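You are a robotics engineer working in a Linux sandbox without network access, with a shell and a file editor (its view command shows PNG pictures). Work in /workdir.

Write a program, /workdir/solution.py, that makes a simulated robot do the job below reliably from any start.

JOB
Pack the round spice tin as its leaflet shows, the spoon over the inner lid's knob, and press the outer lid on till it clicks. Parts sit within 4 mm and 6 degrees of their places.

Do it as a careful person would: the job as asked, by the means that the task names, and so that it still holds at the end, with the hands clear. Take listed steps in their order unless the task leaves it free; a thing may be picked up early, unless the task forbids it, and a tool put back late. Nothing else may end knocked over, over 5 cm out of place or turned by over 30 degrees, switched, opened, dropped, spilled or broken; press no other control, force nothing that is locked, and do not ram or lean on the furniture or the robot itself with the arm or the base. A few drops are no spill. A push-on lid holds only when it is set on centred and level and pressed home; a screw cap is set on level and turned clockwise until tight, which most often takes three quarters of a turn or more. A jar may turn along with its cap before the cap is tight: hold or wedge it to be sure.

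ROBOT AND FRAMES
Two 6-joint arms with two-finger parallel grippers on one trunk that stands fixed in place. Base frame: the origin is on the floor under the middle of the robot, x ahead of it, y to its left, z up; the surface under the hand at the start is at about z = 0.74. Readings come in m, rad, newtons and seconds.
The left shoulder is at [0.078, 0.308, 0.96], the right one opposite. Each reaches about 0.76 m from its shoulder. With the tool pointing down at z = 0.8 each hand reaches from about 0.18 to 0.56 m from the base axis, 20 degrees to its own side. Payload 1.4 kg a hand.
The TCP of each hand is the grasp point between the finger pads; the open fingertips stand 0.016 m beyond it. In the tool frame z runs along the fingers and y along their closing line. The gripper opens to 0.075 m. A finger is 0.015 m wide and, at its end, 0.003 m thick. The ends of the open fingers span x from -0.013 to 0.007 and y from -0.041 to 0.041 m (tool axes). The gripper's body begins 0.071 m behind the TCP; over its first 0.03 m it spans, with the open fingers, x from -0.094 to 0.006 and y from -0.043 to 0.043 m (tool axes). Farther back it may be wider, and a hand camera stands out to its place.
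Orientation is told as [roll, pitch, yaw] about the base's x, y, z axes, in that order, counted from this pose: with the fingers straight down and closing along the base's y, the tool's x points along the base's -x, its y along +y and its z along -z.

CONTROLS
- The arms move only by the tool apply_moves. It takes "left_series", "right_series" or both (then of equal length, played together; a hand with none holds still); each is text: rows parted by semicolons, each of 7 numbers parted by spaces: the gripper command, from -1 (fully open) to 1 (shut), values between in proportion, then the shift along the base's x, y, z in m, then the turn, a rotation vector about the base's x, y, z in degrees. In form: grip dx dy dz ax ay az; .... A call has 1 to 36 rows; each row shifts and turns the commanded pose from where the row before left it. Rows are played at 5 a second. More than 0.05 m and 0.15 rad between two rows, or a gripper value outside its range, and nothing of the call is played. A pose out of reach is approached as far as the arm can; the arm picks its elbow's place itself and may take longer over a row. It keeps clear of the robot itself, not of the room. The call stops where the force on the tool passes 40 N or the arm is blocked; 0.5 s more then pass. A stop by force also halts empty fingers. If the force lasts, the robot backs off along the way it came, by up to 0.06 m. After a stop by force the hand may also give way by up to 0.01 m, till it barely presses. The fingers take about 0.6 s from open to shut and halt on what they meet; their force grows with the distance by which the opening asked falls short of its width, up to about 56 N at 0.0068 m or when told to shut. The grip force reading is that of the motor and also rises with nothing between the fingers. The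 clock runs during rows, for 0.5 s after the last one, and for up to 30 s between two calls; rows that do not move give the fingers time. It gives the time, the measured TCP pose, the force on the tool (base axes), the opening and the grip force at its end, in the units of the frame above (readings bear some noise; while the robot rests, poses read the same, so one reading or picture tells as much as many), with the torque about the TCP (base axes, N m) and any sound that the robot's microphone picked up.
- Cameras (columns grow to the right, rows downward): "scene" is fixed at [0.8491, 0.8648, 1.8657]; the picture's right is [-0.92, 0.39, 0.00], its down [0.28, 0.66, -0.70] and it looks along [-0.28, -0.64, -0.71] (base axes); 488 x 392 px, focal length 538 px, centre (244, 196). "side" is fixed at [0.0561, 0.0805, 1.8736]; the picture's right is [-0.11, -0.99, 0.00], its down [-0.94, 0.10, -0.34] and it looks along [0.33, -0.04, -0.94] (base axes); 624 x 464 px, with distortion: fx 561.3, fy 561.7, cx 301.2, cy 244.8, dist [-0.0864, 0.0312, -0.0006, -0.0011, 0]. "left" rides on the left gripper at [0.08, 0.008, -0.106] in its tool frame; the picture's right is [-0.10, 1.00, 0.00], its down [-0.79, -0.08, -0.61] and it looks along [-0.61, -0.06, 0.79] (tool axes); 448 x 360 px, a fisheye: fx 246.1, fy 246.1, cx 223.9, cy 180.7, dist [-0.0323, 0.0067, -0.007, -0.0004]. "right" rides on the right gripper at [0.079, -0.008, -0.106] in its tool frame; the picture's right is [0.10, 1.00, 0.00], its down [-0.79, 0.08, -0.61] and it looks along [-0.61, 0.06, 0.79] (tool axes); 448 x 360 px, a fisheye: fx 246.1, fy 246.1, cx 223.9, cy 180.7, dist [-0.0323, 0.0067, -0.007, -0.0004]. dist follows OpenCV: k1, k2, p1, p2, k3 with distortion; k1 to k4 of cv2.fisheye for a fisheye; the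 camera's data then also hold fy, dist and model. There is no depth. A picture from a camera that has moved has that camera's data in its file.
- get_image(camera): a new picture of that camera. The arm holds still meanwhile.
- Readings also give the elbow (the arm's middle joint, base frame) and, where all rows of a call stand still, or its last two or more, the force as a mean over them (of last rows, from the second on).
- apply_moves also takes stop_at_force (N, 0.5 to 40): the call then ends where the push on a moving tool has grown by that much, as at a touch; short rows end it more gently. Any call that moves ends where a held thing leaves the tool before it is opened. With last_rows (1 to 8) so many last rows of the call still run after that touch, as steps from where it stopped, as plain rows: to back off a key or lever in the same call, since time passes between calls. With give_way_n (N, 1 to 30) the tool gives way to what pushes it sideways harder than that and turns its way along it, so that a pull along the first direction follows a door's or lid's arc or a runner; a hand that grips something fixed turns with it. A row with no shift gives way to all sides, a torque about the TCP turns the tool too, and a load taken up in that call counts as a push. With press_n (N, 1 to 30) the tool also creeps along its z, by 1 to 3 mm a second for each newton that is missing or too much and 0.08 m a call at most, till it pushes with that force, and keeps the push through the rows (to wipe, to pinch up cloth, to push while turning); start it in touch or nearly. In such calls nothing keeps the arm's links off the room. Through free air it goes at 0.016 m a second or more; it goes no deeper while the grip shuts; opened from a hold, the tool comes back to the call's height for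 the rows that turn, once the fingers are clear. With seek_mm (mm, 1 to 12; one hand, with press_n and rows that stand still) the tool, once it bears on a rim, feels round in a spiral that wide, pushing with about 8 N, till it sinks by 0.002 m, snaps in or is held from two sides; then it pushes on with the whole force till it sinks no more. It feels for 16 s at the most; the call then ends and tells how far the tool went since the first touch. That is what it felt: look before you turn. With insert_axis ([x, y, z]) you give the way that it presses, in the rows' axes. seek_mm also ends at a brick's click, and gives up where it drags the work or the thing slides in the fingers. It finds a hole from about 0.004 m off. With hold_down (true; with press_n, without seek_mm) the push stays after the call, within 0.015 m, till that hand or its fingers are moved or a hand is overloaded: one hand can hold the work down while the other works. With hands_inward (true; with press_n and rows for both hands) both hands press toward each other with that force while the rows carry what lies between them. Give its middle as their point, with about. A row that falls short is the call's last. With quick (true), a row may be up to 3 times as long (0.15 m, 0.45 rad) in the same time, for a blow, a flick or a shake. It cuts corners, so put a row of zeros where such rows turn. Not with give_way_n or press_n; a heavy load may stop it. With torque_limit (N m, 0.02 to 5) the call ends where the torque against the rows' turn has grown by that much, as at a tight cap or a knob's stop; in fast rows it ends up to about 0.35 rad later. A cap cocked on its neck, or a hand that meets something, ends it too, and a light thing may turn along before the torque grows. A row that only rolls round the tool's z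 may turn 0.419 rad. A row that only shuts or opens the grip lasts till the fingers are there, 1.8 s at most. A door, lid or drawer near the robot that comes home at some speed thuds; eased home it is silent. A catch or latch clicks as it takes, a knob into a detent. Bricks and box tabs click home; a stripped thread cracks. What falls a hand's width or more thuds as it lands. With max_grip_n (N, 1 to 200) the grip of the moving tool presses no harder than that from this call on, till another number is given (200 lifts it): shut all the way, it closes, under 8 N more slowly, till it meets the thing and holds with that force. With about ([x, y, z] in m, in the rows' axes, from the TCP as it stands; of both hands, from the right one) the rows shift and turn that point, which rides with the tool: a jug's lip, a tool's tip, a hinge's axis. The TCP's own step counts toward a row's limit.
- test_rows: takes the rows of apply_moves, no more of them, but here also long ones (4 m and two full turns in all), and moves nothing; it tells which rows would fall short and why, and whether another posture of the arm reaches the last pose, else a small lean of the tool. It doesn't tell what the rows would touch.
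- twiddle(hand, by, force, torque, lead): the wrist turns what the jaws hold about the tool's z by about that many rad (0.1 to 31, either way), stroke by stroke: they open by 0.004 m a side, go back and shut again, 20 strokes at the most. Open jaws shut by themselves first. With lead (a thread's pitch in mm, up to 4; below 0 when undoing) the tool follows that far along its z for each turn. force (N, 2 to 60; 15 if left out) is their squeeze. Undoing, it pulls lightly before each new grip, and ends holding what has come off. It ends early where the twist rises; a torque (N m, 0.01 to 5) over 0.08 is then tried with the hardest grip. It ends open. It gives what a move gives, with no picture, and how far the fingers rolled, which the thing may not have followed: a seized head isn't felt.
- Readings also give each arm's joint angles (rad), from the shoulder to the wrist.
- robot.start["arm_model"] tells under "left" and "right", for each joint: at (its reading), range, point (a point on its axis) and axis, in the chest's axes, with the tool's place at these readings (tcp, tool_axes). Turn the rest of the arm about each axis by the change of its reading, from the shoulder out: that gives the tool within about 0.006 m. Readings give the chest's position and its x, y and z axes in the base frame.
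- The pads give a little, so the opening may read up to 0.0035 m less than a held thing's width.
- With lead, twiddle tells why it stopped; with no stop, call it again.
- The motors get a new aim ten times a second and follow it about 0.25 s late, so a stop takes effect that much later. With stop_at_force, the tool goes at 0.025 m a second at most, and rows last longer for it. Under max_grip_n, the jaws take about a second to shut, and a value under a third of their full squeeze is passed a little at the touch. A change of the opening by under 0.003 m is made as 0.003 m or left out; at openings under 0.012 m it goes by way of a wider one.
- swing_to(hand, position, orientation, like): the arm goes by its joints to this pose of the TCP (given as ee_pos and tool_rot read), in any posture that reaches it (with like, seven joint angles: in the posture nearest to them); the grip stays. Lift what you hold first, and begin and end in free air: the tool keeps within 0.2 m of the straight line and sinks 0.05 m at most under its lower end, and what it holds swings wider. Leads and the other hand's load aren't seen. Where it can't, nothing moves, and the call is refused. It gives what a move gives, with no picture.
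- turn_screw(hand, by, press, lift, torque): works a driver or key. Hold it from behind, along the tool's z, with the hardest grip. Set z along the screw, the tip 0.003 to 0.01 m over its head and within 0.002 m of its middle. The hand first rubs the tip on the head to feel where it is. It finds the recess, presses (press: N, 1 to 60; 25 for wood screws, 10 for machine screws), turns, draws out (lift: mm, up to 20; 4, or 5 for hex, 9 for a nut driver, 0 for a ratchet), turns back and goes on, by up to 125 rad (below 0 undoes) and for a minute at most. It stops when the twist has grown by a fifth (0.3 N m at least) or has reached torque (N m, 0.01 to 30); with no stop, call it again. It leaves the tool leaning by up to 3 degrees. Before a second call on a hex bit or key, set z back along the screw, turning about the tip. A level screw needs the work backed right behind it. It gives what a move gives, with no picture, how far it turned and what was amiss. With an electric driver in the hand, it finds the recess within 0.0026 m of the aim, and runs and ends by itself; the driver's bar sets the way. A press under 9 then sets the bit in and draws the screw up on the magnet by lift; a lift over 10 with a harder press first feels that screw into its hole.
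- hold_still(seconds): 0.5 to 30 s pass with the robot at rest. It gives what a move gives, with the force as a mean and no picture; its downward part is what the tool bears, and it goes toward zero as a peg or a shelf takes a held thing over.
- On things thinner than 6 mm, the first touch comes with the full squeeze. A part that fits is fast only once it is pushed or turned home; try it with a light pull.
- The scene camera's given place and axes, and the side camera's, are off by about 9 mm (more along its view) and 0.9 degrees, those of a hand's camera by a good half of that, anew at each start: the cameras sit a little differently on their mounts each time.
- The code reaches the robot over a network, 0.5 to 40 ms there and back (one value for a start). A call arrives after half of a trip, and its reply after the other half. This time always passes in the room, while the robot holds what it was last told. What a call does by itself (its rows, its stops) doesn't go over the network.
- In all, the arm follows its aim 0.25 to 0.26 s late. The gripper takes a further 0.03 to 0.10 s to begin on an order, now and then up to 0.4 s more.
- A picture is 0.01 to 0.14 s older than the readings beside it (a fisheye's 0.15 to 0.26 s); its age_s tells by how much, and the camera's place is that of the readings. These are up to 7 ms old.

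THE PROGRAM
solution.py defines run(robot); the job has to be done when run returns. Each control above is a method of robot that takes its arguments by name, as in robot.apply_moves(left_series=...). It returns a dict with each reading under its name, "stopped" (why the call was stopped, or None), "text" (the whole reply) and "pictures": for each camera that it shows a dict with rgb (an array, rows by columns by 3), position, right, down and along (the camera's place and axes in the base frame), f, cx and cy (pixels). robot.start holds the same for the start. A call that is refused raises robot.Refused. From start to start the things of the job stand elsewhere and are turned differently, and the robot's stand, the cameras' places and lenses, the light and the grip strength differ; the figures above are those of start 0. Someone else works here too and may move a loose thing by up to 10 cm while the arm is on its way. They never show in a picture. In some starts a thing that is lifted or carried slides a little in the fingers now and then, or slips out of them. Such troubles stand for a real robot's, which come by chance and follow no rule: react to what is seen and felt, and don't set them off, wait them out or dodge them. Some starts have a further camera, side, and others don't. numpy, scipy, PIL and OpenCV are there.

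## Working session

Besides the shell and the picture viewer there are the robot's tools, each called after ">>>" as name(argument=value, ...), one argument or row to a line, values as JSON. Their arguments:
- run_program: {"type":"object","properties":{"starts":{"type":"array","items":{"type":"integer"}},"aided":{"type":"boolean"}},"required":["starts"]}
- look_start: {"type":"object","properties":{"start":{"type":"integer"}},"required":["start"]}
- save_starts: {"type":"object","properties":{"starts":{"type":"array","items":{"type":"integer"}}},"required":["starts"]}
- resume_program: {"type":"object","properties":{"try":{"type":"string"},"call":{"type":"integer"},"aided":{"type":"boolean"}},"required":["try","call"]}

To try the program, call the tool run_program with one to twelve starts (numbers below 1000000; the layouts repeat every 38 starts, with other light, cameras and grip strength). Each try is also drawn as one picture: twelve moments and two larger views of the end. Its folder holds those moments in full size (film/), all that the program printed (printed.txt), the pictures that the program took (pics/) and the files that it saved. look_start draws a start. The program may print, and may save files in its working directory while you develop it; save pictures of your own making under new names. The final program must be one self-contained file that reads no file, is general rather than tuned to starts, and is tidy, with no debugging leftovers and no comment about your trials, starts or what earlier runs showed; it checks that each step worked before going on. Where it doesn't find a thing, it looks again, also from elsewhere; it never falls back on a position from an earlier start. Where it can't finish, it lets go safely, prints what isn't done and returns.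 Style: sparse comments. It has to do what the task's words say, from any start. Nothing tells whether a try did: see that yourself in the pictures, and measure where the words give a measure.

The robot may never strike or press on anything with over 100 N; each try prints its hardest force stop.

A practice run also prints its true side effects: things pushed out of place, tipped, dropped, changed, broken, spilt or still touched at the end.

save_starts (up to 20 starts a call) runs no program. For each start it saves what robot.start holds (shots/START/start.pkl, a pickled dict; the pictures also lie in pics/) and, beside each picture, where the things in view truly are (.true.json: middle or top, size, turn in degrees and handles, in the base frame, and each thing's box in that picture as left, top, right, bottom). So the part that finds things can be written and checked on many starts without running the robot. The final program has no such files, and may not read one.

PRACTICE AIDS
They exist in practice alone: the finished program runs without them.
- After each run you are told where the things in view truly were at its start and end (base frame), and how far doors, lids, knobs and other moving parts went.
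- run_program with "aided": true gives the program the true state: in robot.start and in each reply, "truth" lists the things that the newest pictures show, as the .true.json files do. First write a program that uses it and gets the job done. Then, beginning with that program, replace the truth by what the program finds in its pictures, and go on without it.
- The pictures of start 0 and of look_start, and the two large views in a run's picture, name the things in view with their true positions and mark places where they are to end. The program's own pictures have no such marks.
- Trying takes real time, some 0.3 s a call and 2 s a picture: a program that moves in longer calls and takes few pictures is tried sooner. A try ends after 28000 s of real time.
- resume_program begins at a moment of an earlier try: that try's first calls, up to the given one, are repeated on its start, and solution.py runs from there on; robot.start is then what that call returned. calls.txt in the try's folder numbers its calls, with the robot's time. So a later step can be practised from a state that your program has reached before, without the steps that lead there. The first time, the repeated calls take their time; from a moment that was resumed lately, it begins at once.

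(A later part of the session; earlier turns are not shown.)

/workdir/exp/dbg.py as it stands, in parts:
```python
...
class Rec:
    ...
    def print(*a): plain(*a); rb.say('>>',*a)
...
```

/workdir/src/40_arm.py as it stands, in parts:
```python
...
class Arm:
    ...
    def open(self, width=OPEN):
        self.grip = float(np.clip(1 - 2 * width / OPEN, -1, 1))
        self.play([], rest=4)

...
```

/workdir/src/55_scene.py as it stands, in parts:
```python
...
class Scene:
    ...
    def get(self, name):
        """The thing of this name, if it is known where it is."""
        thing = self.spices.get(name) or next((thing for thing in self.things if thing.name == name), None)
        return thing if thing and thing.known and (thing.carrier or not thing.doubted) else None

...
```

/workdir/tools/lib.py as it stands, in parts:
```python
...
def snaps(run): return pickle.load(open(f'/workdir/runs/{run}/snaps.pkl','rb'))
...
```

```bash
cd /workdir && awk '/PLAN fenu/{f=1} f' runs/013_start3/trace.txt | grep -v '^ *File\|^ *~\|^$\|^    \| mv ' | cut -c1-190 | head -50
```

```text
 53 PLAN fenugreek left cost 12.6 pitch 15 turned -14 yaw -30 x 0.000 spot [0.375 0.04  0.74 ]
 57 l check<take<fetch       fenug est[  7.0 212.5   0.1] m1.00/0.85 err[ -1.0  -0.5   0.1] t0 F[ -2.9   0.2   0.2] w75.0 0.1s 
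 59 l check<take<fetch       fenug est[  7.0 212.5   0.0] m0.86/0.92 err[ -1.0  -0.5   0.0] t0 F[ -0.6   0.0   0.0] w75.0 0.1s 
 67 l take<fetch             fenug est[  4.5 213.1  71.1] m0.97/0.76 tilt0.7 err[ -1.5   0.1   2.1] t1 F[ -0.8   0.5  -1.1] w54.3 0.2s 
 69 l set_down<fetch         fenug est[-168.9  78.3  55.6] m0.85/1.00 tilt0.5 err[ -0.9   0.3   1.6] t1 F[  0.0   0.6  -0.3] w54.3 0.3s 
 71 l land<set_down          fenug est[-169.6  79.3   3.1] m0.82/0.94 tilt0.4 err[ -1.6   0.3   2.1] t1 F[ -0.5  -0.3   0.5] w54.3 0.2s 
 76 l release<set_down<fetch fenug est[-168.5  78.5   0.1] m1.00/1.00 err[ -0.5  -0.5   0.1] t0 F[ -0.3   0.3  -1.4] w72.4 0.3s 
 76 PLAN fenugreek right cost 9.3 pitch 30 turned 47 yaw -38 x 0.000 spot None
 80 r check<take<fetch       fenug est[-168.3  78.5   0.1] m0.96/0.51 err[ -0.3  -0.5   0.1] t0 F[ -1.1  -0.9   0.2] w74.8 0.3s 
 82 r check<take<fetch       fenug est[-168.2  78.5   0.1] m0.94/0.44 err[ -0.2  -0.5   0.1] t0 F[  0.4   0.9   1.1] w74.8 0.5s ?tin:0.44
 85 !! stopped in row 10 (right hand): the held thing left the tool; the commanded pose is now the measured one ['stopped in row 10 (right hand): the held thing left the tool; the commanded 
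 85 >> fenugreek: it slipped from the fingers
 88 r inspect<locate<recover fenug est[-163.1 123.5   0.1] m0.92/0.59 err[ -0.1  -0.5   0.1] t0 F[ -1.6  -0.6  -0.3] w75.0 0.8s 
 90 r inspect<locate<recover fenug est[-163.1 123.8   0.1] m1.00/0.93 err[ -0.1  -0.2   0.1] t0 F[ -1.5  -2.8  -0.3] w75.0 0.7s ?coria:0.29
 90 PLAN fenugreek right cost 9.3 pitch 30 turned 50 yaw -38 x 0.000 spot None
 93 r check<take<fetch       fenug est[-163.2 123.8   0.1] m0.92/0.53 err[ -0.2  -0.2   0.1] t0 F[  0.9   1.6  -0.2] w75.0 0.2s 
 95 r check<take<fetch       fenug est[-163.2 123.8   0.1] m0.96/0.40 err[ -0.2  -0.2   0.1] t0 F[  0.8  -0.7   0.5] w75.0 0.5s ?tin:0.40
 99 r take<fetch             fenug est[-165.0 121.4  68.2] m0.91/0.55 tilt0.8 err[ -2.0  -0.6   1.2] t0 F[ -1.6   0.4  -0.6] w53.9 0.2s 
101 r                        fenug est[ 17.9 -57.3  65.8] m0.70/0.47 tilt0.2 err[ -2.1   1.7   1.8] t0 F[  0.2  -0.9   0.3] w53.9 0.1s 
106 r align<pass_edge        fenug est[ 18.6 -51.1  62.7] m0.70/0.38 tilt0.3 err[ -2.4   1.9   1.7] t1 F[  0.7   0.5   0.0] w53.9 0.4s ?tin:0.38
106 >> fenugreek: the tin is no longer where it was
108 r set_down<recover       fenug est[-169.1 -24.9  54.3] m0.56/0.54 tilt0.4 err[ -2.1   0.1   2.3] t3 F[  0.5  -0.1   1.0] w53.2 0.2s 
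110 r land<set_down          fenug est[-170.6 -26.4   1.9] m0.56/0.53 tilt0.3 err[ -1.6  -0.4   0.9] t2 F[  0.5   0.4   0.8] w53.2 0.4s ?salt:0.25
114 r release<set_down<recov fenug est[-170.9 -25.8   0.1] m0.92/0.66 err[ -0.9   0.2   0.1] t0 F[  0.4  -0.2  -0.7] w71.3 0.2s 
114 PLAN fenugreek right cost 9.5 pitch 30 turned 37 yaw -38 x 0.000 spot None
117 r check<take<fetch       fenug est[-170.6 -25.9   0.1] m0.94/0.54 err[ -0.6   0.1   0.1] t0 F[  0.7   0.7  -0.6] w75.0 0.3s 
119 r check<take<fetch       fenug est[-170.6 -26.0   0.1] m0.96/0.43 err[ -0.6   0.0   0.1] t0 F[ -0.5   0.2   0.4] w75.0 0.5s ?tin:0.43
123 r take<fetch             fenug est[-172.4 -28.7  70.8] m0.83/0.44 tilt0.9 err[ -1.4  -0.7   0.8] t0 F[ -0.1   1.4  -1.5] w55.0 0.7s ?tin:0.44
123 >> fenugreek: the tin is no longer where it was
125 r set_down<recover       fenug est[-172.5 -28.1  52.8] m0.80/0.47 tilt1.1 err[ -1.5  -1.1   0.8] t1 F[  0.2   1.2   0.5] w55.0 0.3s 
127 r land<set_down          fenug est[-171.1 -26.4   3.9] m0.89/0.36 tilt0.4 err[ -1.1  -0.4   0.9] t0 F[ -0.6   0.2  -0.2] w55.0 0.6s ?tin:0.36
131 r release<set_down<recov fenug est[-169.2 -25.4   0.1] m0.96/0.55 err[ -0.2  -0.4   0.1] t0 F[  0.5  -0.2  -1.2] w73.0 0.4s 
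133 r inspect<locate<fetch   fenug est[-169.2 -25.3   0.1] m-1.00/0.74 err[ -0.2  -0.3   0.1] t0 F[ -1.0  -1.5  -1.5] w73.0 0.3s 
133 PLAN fenugreek right cost 9.4 pitch 30 turned 37 yaw -38 x 0.000 spot None
136 r check<take<fetch       fenug est[-169.1 -25.3   0.1] m1.00/0.56 err[ -0.1  -0.3   0.1] t0 F[  0.4   0.0   0.1] w73.0 0.3s 
138 r check<take<fetch       fenug est[-169.1 -25.3   0.1] m0.88/0.41 err[ -0.1  -0.3   0.1] t0 F[ -0.1   0.3  -0.3] w73.0 0.5s ?tin:0.41
142 r take<fetch             fenug est[-169.5 -28.0  70.0] m0.83/0.47 tilt0.7 err[ -1.5  -0.0   1.0] t0 F[ -0.2   0.0  -1.6] w55.0 0.4s 
144 r                        fenug est[ 16.5 -54.7  64.7] m0.89/0.50 tilt0.3 err[ -1.5   1.3   1.7] t0 F[ -1.5  -1.2  -0.3] w55.0 0.1s 
148 r align<pass_edge        fenug est[ 16.0 -52.5  60.6] m0.89/0.41 tilt0.1 err[ -2.0   1.5   1.6] t1 F[  1.0   0.3  -2.6] w55.0 0.5s ?tin:0.41
148 >> fenugreek: the tin is no longer where it was
150 r set_down<recover       fenug est[-168.6 -25.5  58.0] m0.91/0.55 tilt0.5 err[ -1.6   0.5   1.0] t1 F[ -1.0   0.1   0.9] w55.0 0.2s 
152 r land<set_down          fenug est[-169.6 -25.7   5.0] m0.83/0.56 tilt0.3 err[ -1.6   1.3   1.0] t1 F[ -0.3   0.8   0.4] w55.0 0.4s ?salt:0.45
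156 r release<set_down<recov fenug est[-168.2 -26.0   0.2] m0.90/0.66 err[ -1.2  -0.0   0.2] t0 F[ -0.6  -0.5  -1.1] w72.8 0.2s 
156 PLAN fenugreek right cost 9.4 pitch 30 turned 37 yaw -38 x 0.000 spot None
159 r check<take<fetch       fenug est[-167.9 -26.1   0.1] m0.92/0.57 err[ -0.9  -0.1   0.1] t0 F[  0.3   0.7  -0.8] w72.8 0.3s 
161 r check<take<fetch       fenug est[-167.9 -26.2   0.1] m0.90/0.43 err[ -0.9  -0.2   0.1] t0 F[ -0.2  -0.1  -0.4] w72.8 0.5s ?tin:0.43
165 r take<fetch             fenug est[-169.3 -26.8  72.3] m0.69/0.39 tilt1.9 err[ -1.3   0.2   1.3] t3 F[  0.1  -0.1  -1.6] w53.2 0.7s ?tin:0.39
165 >> fenugreek: the tin is no longer where it was
167 r set_down<recover       fenug est[-171.6 -26.8  54.0] m0.85/0.42 tilt0.3 err[ -0.6  -0.8   1.0] t1 F[  0.1  -0.8   0.5] w53.2 0.6s ?tin:0.42
169 r land<set_down          fenug est[-170.0 -26.4   4.5] m0.88/0.38 tilt0.4 err[ -1.0  -0.4   0.5] t0 F[  0.5   1.3   0.6] w53.2 0.6s ?tin:0.38
```

```bash
cd /workdir && cat tools/show.py | head -40; export OMP_NUM_THREADS=1; python3 tools/show.py 013_start9:300,302,304 013_start17:329,348,350
```

```text
"""show.py [-r raw] RUN:call,call ...  -> view/a.png (current code replayed on the stored state)"""
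from lib import *
ims=[];labs=[]; raw='-r' in sys.argv
for a in sys.argv[1:]:
    if a[0]=='-': continue
    run,calls=a.split(':'); SN=snaps(run)
    for c in calls.split(','):
        sn=next(s for s in SN if s['call']>=int(c)); S,arm=scene_of(run,sn); v=S.look(arm,'-s' in sys.argv); nm={c:n for n,c in S.spices.items()}
        ims.append(Image.fromarray(canvas(v.picture)) if raw else overlay(v)); labs.append(f"{run}:{sn['call']}")
        print(labs[-1],' '.join('%s %.2f/%.1f'%(nm.get(t,t.name)[:5],m,v.share[t]) for t,m in v.match.items()))
cols=2 if len(ims)<=4 else 3; sheet(ims,'/workdir/view/a.png',cols,.8 if cols==2 else .6,labs)
013_start9:300 tin 0.91/0.4 turme 1.00/0.3 cumin 1.00/0.7 salt 0.73/0.3 peppe 0.98/0.9 coria 0.65/1.0
013_start9:302 tin 0.06/0.5 inner 0.00/0.2 outer 0.63/1.0 cumin 1.00/0.7 fenug 0.69/1.0 salt 0.08/0.8 chill 1.00/0.4 peppe 0.85/0.5 coria 0.15/1.0
013_start9:304 tin 0.04/0.3 inner 0.16/1.0 outer 0.09/0.3 spoon 0.46/1.0 turme 0.04/0.7 cumin 0.93/0.7 fenug 0.52/0.4 salt 0.12/1.0 chill 0.00/0.3 peppe 0.22/0.6 coria 0.53/0.7
013_start17:329 tin 0.01/0.5 outer 0.19/0.9 spoon 0.00/0.3 peppe 0.25/0.7 salt 0.00/0.7 cumin 1.00/0.7 fenug 0.14/1.0 coria 0.07/1.0 chill 0.00/0.3
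013_start17:348 tin 0.06/0.5 outer 0.18/0.8 spoon 0.04/0.3 peppe 0.79/0.5 salt 0.00/0.7 cumin 1.00/0.7 fenug 0.03/1.0 coria 0.10/1.0 chill 0.08/0.3
013_start17:350 tin 0.41/0.6 inner 0.99/0.7 outer 0.95/0.5 spoon 0.13/0.4 peppe 0.75/1.0 turme 0.30/0.7 salt 0.47/0.7 cumin 0.07/0.7 coria 0.52/1.0
```

View /workdir/view/a.png

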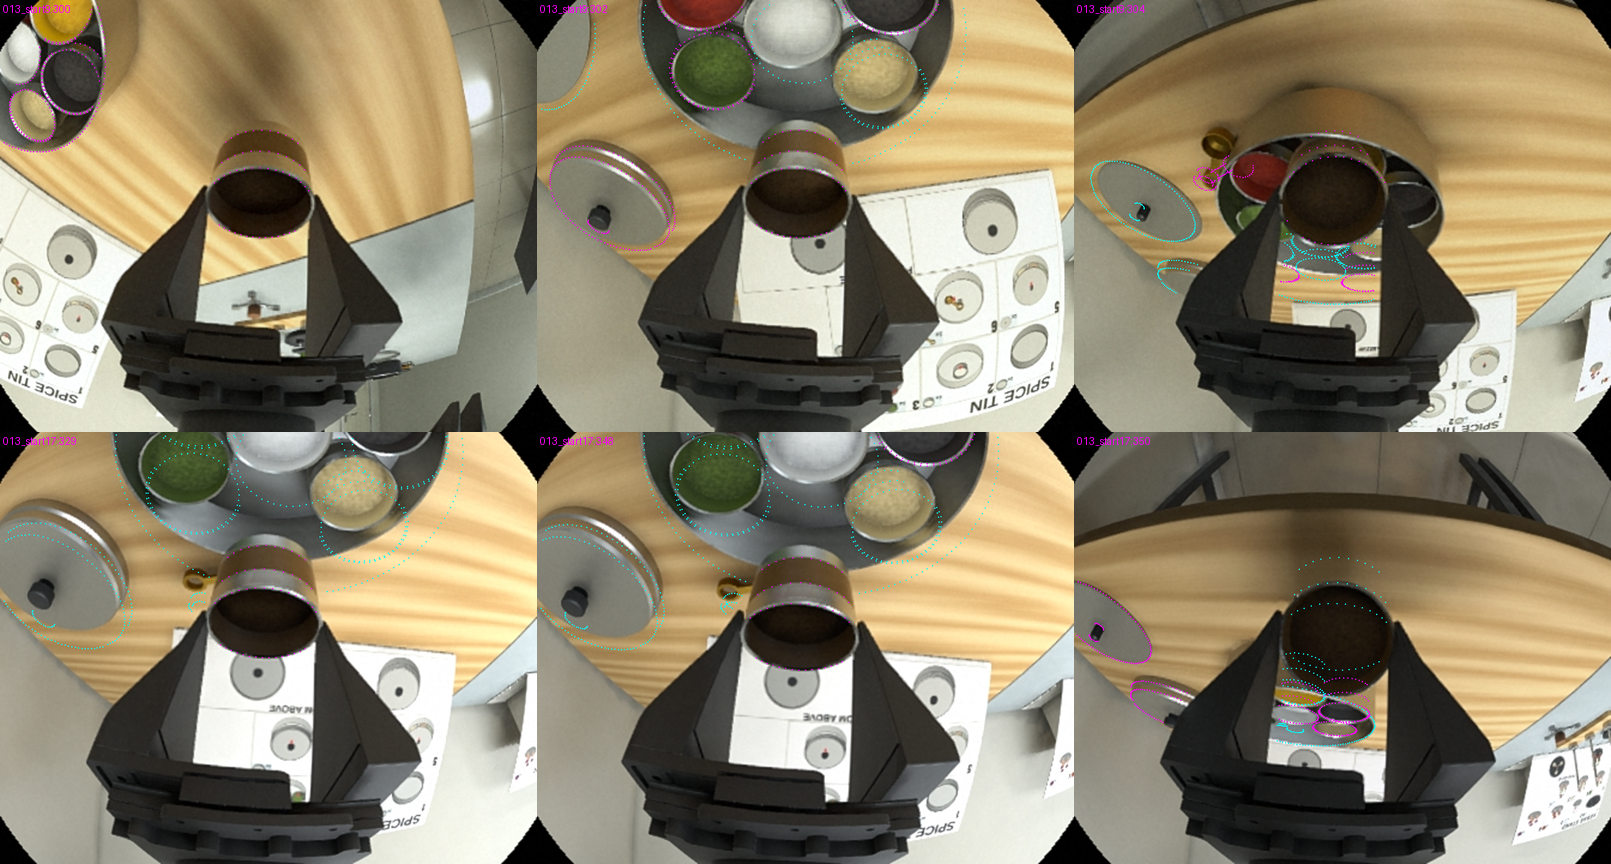

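```bash
cd /workdir && cat > /tmp/a.py <<'E'
import pickle,numpy as np,sys
np.set_printoptions(precision=3,suppress=True,linewidth=200)
for run,calls in (('013_start9',(299,300,301,302,303)),('013_start17',(326,328,329,330,347,348,349))):
    L=pickle.load(open(f'runs/{run}/log.pkl','rb')); SN={s['call']:s for s in pickle.load(open(f'runs/{run}/snaps.pkl','rb'))}
    for c in calls:
        n,k,o=L[c]
        if 'right_ee_pos' in o: print(run,c,n,np.array(o['right_ee_pos']),np.array(o['right_tool_rot']),np.array(o['right_joint angles']),o['right_wrist_force'],o['right_ft_torque'],o['time_s'],np.array(o['right_elbow']))
        if n=='get_image': print('   age',o['pictures']['right'].get('age_s'))
        if c in SN: s=SN[c]; print('   offs',s['mean'][s['slots']['right']][:6], s['arms']['right']['q'])
    print(L[calls[2] if run[-1]=='9' else 328][1])
E
python3 /tmp/a.py
```

```text
013_start9 299 apply_moves [0.377 0.088 0.863] [ 0.04  -0.211  0.883] [ 0.873  0.995  0.     0.806  1.131  1.529 -0.01 ] [0.2, -0.4, -1.2] [0.0, -0.01, 0.03] 487.6 [ 0.215 -0.115  1.104]
   age 0.181
   offs [-0.001  0.004 -0.004 -0.045  0.019 -0.005] [ 0.873  0.994  0.806  1.131  1.529 -0.01 ]
013_start9 301 apply_moves [ 0.534 -0.093  0.857] [-0.013 -0.208 -0.291] [0.403 1.192 0.    0.442 1.354 1.712 0.686] [3.1, 1.5, 0.2] [-0.02, 0.07, -0.03] 491.4 [ 0.304 -0.196  1.058]
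   age 0.189
   offs [-0.001  0.004 -0.004 -0.045  0.019 -0.005] [0.403 1.192 0.442 1.354 1.712 0.686]
013_start9 303 apply_moves [ 0.302 -0.024  0.842] [-0.06  -0.248 -0.281] [0.859 0.489 0.    1.752 0.852 1.82  1.14 ] [-1.4, -2.6, 0.8] [-0.1, 0.0, 0.0] 496.5 [ 0.154 -0.191  1.193]
{'right_series': '1.0000 -0.002753 0.000506 -0.011879 -0.8879 0.7397 0.3819; 1.0000 0.000000 0.000000 0.000000 0.0000 0.0000 0.0000; 1.0000 0.021368 -0.020300 0.007455 0.4320 -1.3505 -8.1595; 1.0000 0.016673 -0.019771 -0.000461 -0.1700 -0.0146 -7.2717; 1.0000 0.016705 -0.019757 -0.000371 -0.1703 -0.0132 -7.2722; 1.0000 0.012530 -0.023047 -0.016817 -2.0407 2.0861 -7.2678; 1.0000 0.016567 -0.019555 -0.000255 -0.3410 -0.1360 -7.2608; 1.0000 0.014213 -0.016770 -0.000192 -0.2984 -0.1085 -6.2235; 1.0000 0.014219 -0.016782 -0.000162 -0.3042 -0.1010 -6.2235; 1.0000 0.014217 -0.016799 -0.000124 -0.3099 -0.0935 -6.2235; 1.0000 0.014196 -0.016823 -0.000067 -0.3156 -0.0861 -6.2234; 1.0000 0.014107 -0.016872 0.000062 -0.3207 -0.0794 -6.2233; 1.0000 0.005901 0.002498 0.013221 1.0971 -2.5911 -0.0000; 1.0000 0.000000 0.000000 0.000000 0.0000 0.0000 0.0000; 1.0000 0.000000 0.000000 0.000000 0.0000 0.0000 0.0000'}
013_start17 326 apply_moves [0.336 0.026 0.864] [ 0.023 -0.294  0.869] [ 0.86   0.56   0.     1.562  0.726  1.546 -0.009] [-0.3, 0.5, -1.7] [0.03, -0.05, 0.0] 517.7 [ 0.165 -0.179  1.184]
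013_start17 328 apply_moves [ 0.545 -0.091  0.859] [-0.021 -0.279 -0.126] [0.415 1.143 0.    0.536 1.232 1.731 0.527] [3.8, 1.4, -0.9] [-0.06, 0.06, 0.03] 521.3 [ 0.298 -0.195  1.069]
   age 0.248
   offs [-0.001 -0.002  0.004 -0.054 -0.001 -0.017] [0.416 1.143 0.536 1.232 1.731 0.526]
013_start17 330 apply_moves [ 0.297 -0.02   0.838] [-0.058 -0.288 -0.107] [0.895 0.464 0.    1.808 0.761 1.845 0.995] [-1.2, -1.8, -0.6] [-0.05, 0.03, -0.02] 526.3 [ 0.147 -0.192  1.196]
013_start17 347 apply_moves [ 0.545 -0.088  0.855] [-0.016 -0.283 -0.122] [0.419 1.134 0.    0.567 1.204 1.728 0.525] [3.5, 1.8, -0.9] [-0.01, 0.06, 0.0] 555.1 [ 0.297 -0.194  1.071]
   age 0.251
   offs [-0.001 -0.001  0.004 -0.054 -0.001 -0.017] [0.42  1.136 0.565 1.205 1.729 0.525]
013_start17 349 apply_moves [ 0.292 -0.02   0.832] [-0.057 -0.279 -0.103] [0.901 0.469 0.    1.829 0.74  1.838 0.997] [-0.5, -1.8, 0.1] [0.0, 0.07, 0.0] 560.1 [ 0.147 -0.191  1.195]
{'right_series': '1.0000 -0.002997 -0.002420 -0.011046 -0.8135 0.6240 0.3212; 1.0000 0.000000 0.000000 0.000000 0.0000 0.0000 0.0000; 1.0000 0.023622 -0.015243 -0.005454 -1.3418 0.4877 -6.9754; 1.0000 0.022287 -0.012428 -0.000239 -0.2381 -0.1103 -6.1767; 1.0000 0.022344 -0.012422 -0.000193 -0.2434 -0.1083 -6.1763; 1.0000 0.022400 -0.012425 -0.000143 -0.2487 -0.1068 -6.1759; 1.0000 0.022452 -0.012436 -0.000086 -0.2537 -0.1058 -6.1755; 1.0000 0.024106 -0.013344 -0.000016 -0.2768 -0.1129 -6.6161; 1.0000 0.024146 -0.013373 0.000084 -0.2808 -0.1138 -6.6154; 1.0000 0.024167 -0.013412 0.000231 -0.2826 -0.1178 -6.6146; 1.0000 0.024126 -0.013474 0.000545 -0.2775 -0.1338 -6.6138; 1.0000 0.004360 0.001930 0.009355 0.9347 -2.1114 0.0000; 1.0000 0.000000 0.000000 0.000000 0.0000 0.0000 0.0000; 1.0000 0.000000 0.000000 0.000000 0.0000 0.0000 0.0000'}
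```

```bash
cd /workdir && export OMP_NUM_THREADS=1; python3 tools/show.py 013_start3:82,106,127,165
```

```text
013_start3:82 tin 0.44/0.4 spoon 0.82/1.0 peppe 1.00/0.6 salt 0.96/1.0 chill 0.95/0.4 cumin 0.96/0.5 fenug 0.94/1.0 coria 0.52/1.0
013_start3:106 tin 0.38/0.5 inner 0.97/0.2 outer 1.00/0.7 salt 0.67/1.0 fenug 0.70/0.7
013_start3:127 tin 0.36/0.7 spoon 0.71/0.4 peppe 0.92/1.0 turme 0.96/0.5 chill 0.50/0.3 cumin 0.98/1.0 fenug 0.89/0.7 coria 0.67/1.0
013_start3:165 tin 0.39/0.6 outer 0.90/0.3 spoon 0.88/1.0 peppe 1.00/1.0 turme 0.94/0.4 salt 0.95/0.4 chill 1.00/1.0 cumin 1.00/1.0 fenug 0.69/0.7 coria 0.62/1.0
```

View /workdir/view/a.png

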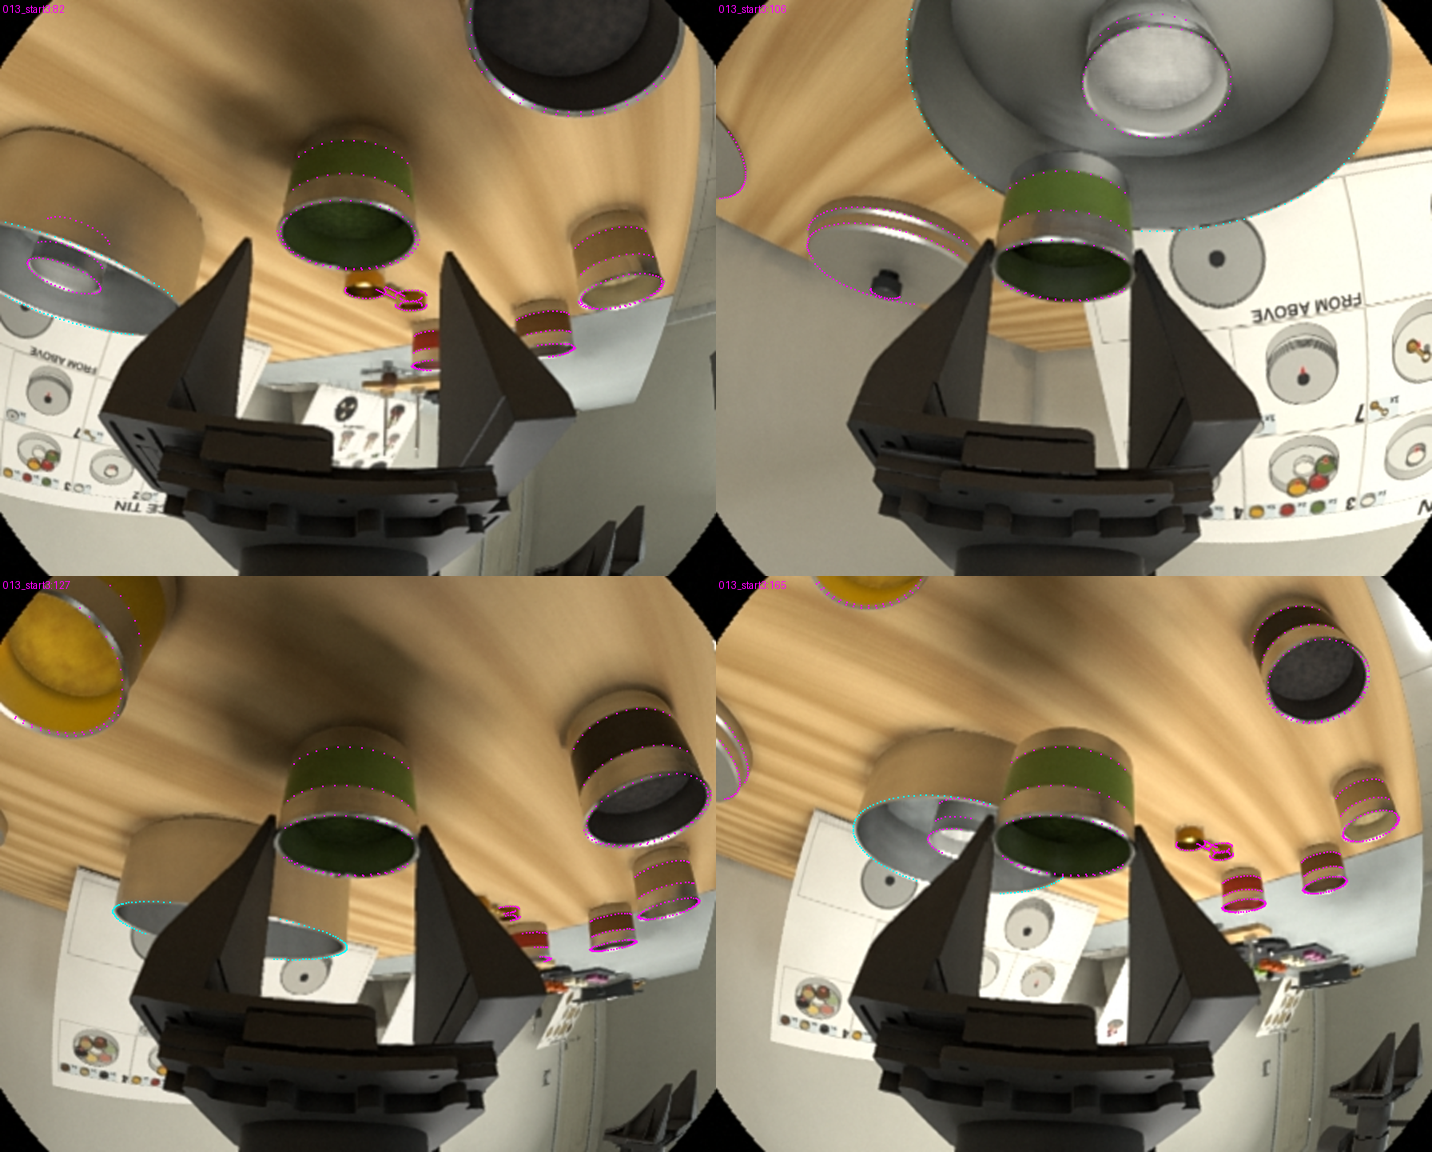

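```bash
cd /workdir && cat src/20_picture.py
```

```text
# ---------------------------------------------------------------- pictures

# One finger in the tool frame, y counted from its inner face: outer edge, end, inner edge.
FINGER_OUTLINE = np.array([
    [4.9, 15.7, -24], [5.4, 11.7, -16], [5.8, 8.0, -8], [6.3, 6.2, 0], [7.3, 2.6, 16], [7.3, 0, 16],
    [-3.5, 0, 16], [-11.2, 0, 8], [-17.7, 0, 0], [-23.0, 0, -8]]) / 1000
FINGER_TIP_HULL = np.vstack([FINGER_OUTLINE, [[5, 0, -24], [-34, 0, -24]] / np.array(1000)])
FINGER_ROOT_HULL = np.array([
    [5, 16, -24], [5, 0, -24], [-34, 0, -24], [5, 27, -52], [5, 0, -66], [5, 27, -64],
    [-90, 0, -60], [-90, 20, -66]]) / 1000
FINGER_BLUR = np.array([-0.0005, 0.0, -0.002])
BODY_HULL = np.array([[x, y, z] for x in (-94, 8) for y in (-50, 0, 50) for z in (-67, -100)]) / 1000


def camera_mount(hand):
    s = SIDE[hand]
    look = unit(np.array([-0.6094, 0.06 * s, 0.7906]))
    right = np.array([0.0979 * s, 0.9952, 0.0])
    right = unit(right - look * (look @ right))
    return Pose([0.0795, -0.0079 * s, -0.107], np.stack([right, np.cross(look, right), look], 1))


# Brightness, warmth and greenness from log colours, so that shade changes only the first.
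FEATURES = np.array([[1 / 3, 1, -1], [1 / 3, 0, 2], [1 / 3, -1, -1]], np.float32)
BRIGHTER, DARKER, WARMER = (1, 0, 0), (-1, 0, 0), (0, 1, 0)
BLUER = (1, -0.5, -1 / 6)


def sample(image, uv):
    uv = uv.astype(np.float32)
    flat = uv if uv.ndim == 3 else uv.reshape(1, -1, 2)
    out = cv2.remap(image, flat, None, cv2.INTER_LINEAR, borderMode=cv2.BORDER_REPLICATE)
    return out.reshape(uv.shape[:-1] + image.shape[2:])


class Picture:
    def __init__(self, data):
        self.rgb = np.asarray(data["rgb"], np.float32)
        self.smooth = cv2.GaussianBlur(self.rgb, (0, 0), 0.7)
        self.level = cv2.GaussianBlur(self.rgb, (0, 0), 3.0) + 14
        self.pose = Pose(data["position"], np.stack([data["right"], data["down"], data["along"]], 1))
        self.f = np.array([data["f"], data.get("fy", data["f"])])
        self.centre = np.array([data["cx"], data["cy"]])
        self.model, self.dist = data.get("model"), data.get("dist")
        self.fields, self.free = {}, np.zeros(self.rgb.shape[:2], np.uint8)
        self.free[2:-2, 2:-2] = 1
        if self.model == "fisheye":
            v, u = np.indices(self.free.shape)
            self.free[np.hypot(u - self.centre[0], v - self.centre[1]) > 0.97 * self.f[0]] = 0

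    def pixels(self, C):
        """Picture coordinates of points given in the camera's frame."""
        if self.model == "fisheye":
            r = np.hypot(C[..., 0], C[..., 1]) + 1e-12
            t = np.minimum(np.arctan2(r, C[..., 2]), 1.4)
            s, k = t * t, self.dist
            plane = C[..., :2] * (t * (1 + s * (k[0] + s * (k[1] + s * (k[2] + s * k[3])))) / r)[..., None]
        else:
            plane = C[..., :2] / np.maximum(C[..., 2:], 1e-3)
            if self.dist is not None:
                k1, k2, p1, p2, k3 = self.dist
                x, y = plane[..., 0], plane[..., 1]
                s = np.minimum(x * x + y * y, 1.0)
                k = 1 + s * (k1 + s * (k2 + s * k3))
                plane = np.stack([x * k + 2 * p1 * x * y + p2 * (s + 2 * x * x),
                                  y * k + 2 * p2 * x * y + p1 * (s + 2 * y * y)], -1)
        return plane * self.f + self.centre

    def project(self, points):
        return self.pixels(self.pose.into(points))

    def cells(self, uv):
        """Row and column of the nearest pixels."""
        return tuple(np.clip(uv[..., 1 - k] + 0.5, 0, self.free.shape[k] - 1).astype(int) for k in (0, 1))

    def shows(self, uv):
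        return self.free[self.cells(uv)] > 0

    def edge_field(self, contrast, blur):
        """For each pixel and each of 16 directions: is there an edge of that contrast near?"""
        if (contrast, blur) not in self.fields:
            slope = np.stack([cv2.Sobel(self.smooth, cv2.CV_32F, *d) / 8 / self.level @ FEATURES
                              for d in ((1, 0), (0, 1))], -1)
            ways = circle(1.0, 0.0, 16) @ rz(np.pi / 16)
            if contrast is not None:
                slope = np.array([contrast], np.float32) @ slope
            across, power = slope @ ways[:, :2].T.astype(np.float32), (slope ** 2).sum((2, 3))[..., None]
            share = ((across if contrast is None else np.maximum(across, 0)) ** 2).sum(2) / (power + 1e-9)
            field = (share ** 4 - (0.2 if contrast is None else 0.1)) * power / (power + 0.05 ** 2)
            self.fields[contrast, blur] = cv2.GaussianBlur(field * self.free[..., None], (0, 0), blur)
        return self.fields[contrast, blur]

    def cover(self, C):
        """Blank out what the convex body with the corners C (camera frame) hides."""
        if C[:, 2].min() < 0.005:
            return
        C = np.concatenate([C * k + C[:, None] * (1 - k) for k in (0.25, 0.5)]).reshape(-1, 3) if len(C) < 20 else C
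        hull = cv2.convexHull(np.round(self.pixels(C)).astype(np.int32))
        cv2.fillConvexPoly(self.free, hull, 0)
        cv2.polylines(self.free, [hull], True, 0, 5)

    def cover_gripper(self, mount, width):
        self.cover(mount.into(BODY_HULL))
        for side, hull in itertools.product((-1, 1), (FINGER_TIP_HULL, FINGER_ROOT_HULL)):
            self.cover(mount.into((hull + [0, width / 2, 0]) * [1, side, 1]))


class Outline:
    """Points of an edge in a body's frame, with its direction there and the way out of the body.

    contrast weighs the change of the colour features outward across the edge (None takes any
    change), facing bounds how squarely a point may face the eye, and blur shifts the edge, in pixels.
    An outline that does not tell helps a fit, but is no evidence that the thing is there.
    """

    def __init__(self, points, tangents, outward, contrast=None, facing=(-1, 1), blur=0.0, tells=True):
        self.points, self.tangents, self.outward = points, tangents, outward
        self.contrast, self.facing, self.blur, self.tells = contrast, facing, blur, tells

    def only(self, keep):
        part = copy.copy(self)
        part.points, part.tangents, part.outward = self.points[keep], self.tangents[keep], self.outward[keep]
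        return part

    def faces(self, eye):
        facing = (unit(eye - self.points) * self.outward).sum(1)
        return (facing >= self.facing[0]) & (facing <= self.facing[1])


def round_outline(radius, z, n, x=0.0, **kind):
    """A circle's outline; a radius below zero makes it that of a hole."""
    outward = circle(1.0, 0.0, n)
    return Outline(circle(radius, z, n) + [x, 0, 0], np.cross(UP, outward), outward, **kind)


def straight_outline(segments, spacing, **kind):
    """The outline of segments (from, to, outward)."""
    pieces = []
    for a, b, outward in np.array(segments, float):
        n = max(2, int(norm(b - a) / spacing))
        pieces += [(a + (b - a) * (k + 0.5) / n, unit(b - a), outward) for k in range(n)]
    return Outline(*np.array(pieces).transpose(1, 0, 2), **kind)


def edge_normals(picture, outline, C, R):
    """Pixels and outward normals of an outline whose points are at C and axes are R in the camera frame."""
    uv = picture.pixels(C)
    turned = np.swapaxes(R, -1, -2)
    normal = unit(picture.pixels(C + 1e-4 * outline.tangents @ turned) - uv)[..., ::-1] * [1, -1]
    side = (np.cross(outline.tangents, outline.outward) @ turned * C).sum(-1)
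    return uv, normal * -np.sign(side)[..., None]


def edge_profiles(picture, outline, pose, reach):
    """Edge strength along the outline's normals in the picture; pose is the body's in the camera frame."""
    C = pose.out(outline.points)
    uv, normal = edge_normals(picture, outline, C, pose.R)
    tangent = normal[:, ::-1] * [1, -1]
    steps = np.arange(-np.ceil(2 * reach) / 2, reach + 0.1, 0.5)
    line = uv[:, None] + (steps[:, None] + outline.blur) * normal[:, None]
    change = sum(sample(picture.smooth, line + (k * tangent + 0.6 * normal)[:, None])
                 - sample(picture.smooth, line + (k * tangent - 0.6 * normal)[:, None]) for k in (-1, 1))
    change = (change / 2.4 / sample(picture.level, line)) @ FEATURES
    if outline.contrast is None:
        power = np.linalg.norm(change, axis=-1)
    else:
        power = np.maximum(change @ np.array(outline.contrast, np.float32), 0)
    seen = picture.shows(uv) & (C[:, 2] > 0.01)
    return uv, normal, steps, power * picture.shows(line) * seen[:, None], seen


def edge_votes(picture, outlines, p, R, blur):
    """For many poses (p, R, camera frame) at once: the mean support of the outlines, 0 to 1."""
    total, seen, count = 0.0, 0, 0
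    for outline in outlines:
        C = outline.points @ np.swapaxes(R, -1, -2) + p[:, None]
        uv, normal = edge_normals(picture, outline, C, R)
        field, (v, u) = picture.edge_field(outline.contrast, blur), picture.cells(uv)
        way = np.round(np.arctan2(normal[..., 1], normal[..., 0]) / (2 * np.pi) * 16).astype(int) % 16
        shown = (picture.free[v, u] > 0) & (C[..., 2] > 0.01)
        total, seen, count = total + (field[v, u, way] * shown).sum(1), seen + shown.sum(1), count + u.shape[1]
    return total / np.maximum(seen, 0.7 * count)


def twist_between(a, b):
    return np.r_[b.p - a.p, cv2.Rodrigues(b.R @ a.R.T)[0][:, 0]]


class Fit:
    """Fit of outlines to the edges in one picture, under a Gaussian prior of the unknowns x.

    poses(x) gives the pose in the camera's frame for each outline. Each outline may also be
    off by a fraction of a pixel as a whole, in size and place.
    """

    def __init__(self, picture, outlines, poses, mean, covariance, start=None, widest=12.0):
        n, root = len(mean), np.linalg.cholesky(covariance)
        z = np.zeros(n + 3 * len(outlines))
        if start is not None:
            z[:n] = np.linalg.solve(root, start - mean)
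        x = mean + root @ z[:n]
        here = poses(x)
        slopes = np.array([[twist_between(a, b) for a, b in zip(here, poses(x + step))] for step in root.T * 0.1]) * 10
        doubt = [np.sqrt(np.mean((self.measure(picture, outline, pose, 1)[0] @ slopes[:, i].T) ** 2) * n)
                 for i, (outline, pose) in enumerate(zip(outlines, here))]
        reaches = np.clip(2 * np.array(doubt) + 1.5, 2, widest)
        for _ in range(int(np.log(reaches.max() / 2) / 0.35) + 3):
            rows = []
            for i, (outline, pose) in enumerate(zip(outlines, poses(mean + root @ z[:n]))):
                J, normal, offset, weight, seen = self.measure(picture, outline, pose, reaches[i])
                own = np.zeros((len(J), len(z) - n))
                own[:, 3 * i:3 * i + 3] = np.c_[np.full(len(J), 0.25), 0.15 * normal]
                rows.append((np.c_[J @ slopes[:, i].T, own], offset - own @ z[n:], weight, seen))
            J, offset, weight = (np.concatenate([row[k] for row in rows]) for k in range(3))
            scale, step = np.repeat(reaches, [len(row[0]) for row in rows]), np.zeros(len(z))
            for share in (1, 0.5, 0.3, 0.3):
                w = weight / (1 + ((offset - J @ step) / (share * scale)) ** 2) ** 2
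                H = J.T @ (w[:, None] * J) + np.eye(len(z))
                step = np.linalg.solve(H, J.T @ (w * offset) - z)
            z, reaches = z + step, np.maximum(0.7 * reaches, 2)
        self.x, self.strain = mean + root @ z[:n], float(z @ z)
        self.covariance = root @ np.linalg.inv(H)[:n, :n] @ root.T
        self.seen = np.array([row[3].sum() for row in rows])
        self.found = np.array([((np.abs(o - j @ step) < 0.9) & (w > 0.25)).sum() for j, o, w, _ in rows])
        self.match = self.found / np.maximum(self.seen, 1)

    @staticmethod
    def measure(picture, outline, pose, reach):
        uv, normal, steps, power, seen = edge_profiles(picture, outline, pose, reach + 1)
        peak = np.zeros_like(power)
        peak[:, 1:-1] = power[:, 1:-1] * (power[:, 1:-1] > power[:, :-2]) * (power[:, 1:-1] >= power[:, 2:])
        k = np.clip((np.sqrt(peak) * np.exp(-(steps / reach) ** 2)).argmax(1), 1, len(steps) - 2)
        i = np.arange(len(k))
        before, top, after = power[i, k - 1], power[i, k], power[i, k + 1]
        offset = steps[k] + 0.25 * np.clip((after - before) / (2 * top - before - after + 1e-9), -1, 1)
        weight = peak[i, k] ** 2 / (peak[i, k] ** 2 + 0.05 ** 2) * (before * after > 0)
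        C = pose.out(outline.points)
        slope = np.stack([((picture.pixels(C + step) - uv) * normal).sum(1) for step in np.eye(3) * 1e-5], 1) * 1e5
        return np.c_[slope, np.cross(C - pose.p, slope)], normal, offset, weight, seen


def finger_outline(side, width):
    corners = (FINGER_OUTLINE + [0, width / 2, 0]) * [1, side, 1]
    segments = [(a, b, [0, side * np.sign(b[2] - a[2]), a[2] == b[2]])
                for a, b in zip(corners, corners[1:]) if norm((b - a)[1:]) > 0]
    return straight_outline(segments, 0.002, contrast=BRIGHTER)


def calibrate_mount(hand, picture, width):
    """The camera's true pose in the tool frame, from the outline of the open fingers."""
    nominal = camera_mount(hand)
    fingers = [finger_outline(side, width) for side in (-1, 1)]

    def poses(x):
        return [nominal.moved(x[:3], x[3:]).inv()] * 2

    def votes(shift):
        pose = nominal.moved(shift).inv()
        return sum(np.minimum(edge_profiles(picture, f, pose, 2)[3].max(1), 0.2).sum() for f in fingers)

    grid = np.arange(-0.014, 0.0141, 0.002)
    shifts = [nominal.R @ [u, v, w] for u in grid for v in grid for w in (-0.007, 0, 0.007)]
    fit = Fit(picture, fingers, poses, np.zeros(6), np.diag([0.005] * 3 + [0.003] * 3) ** 2,
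              np.r_[max(shifts, key=votes), 0, 0, 0], 5)
    return nominal.moved(fit.x[:3] + FINGER_BLUR, fit.x[3:]), float(fit.match.mean())
```

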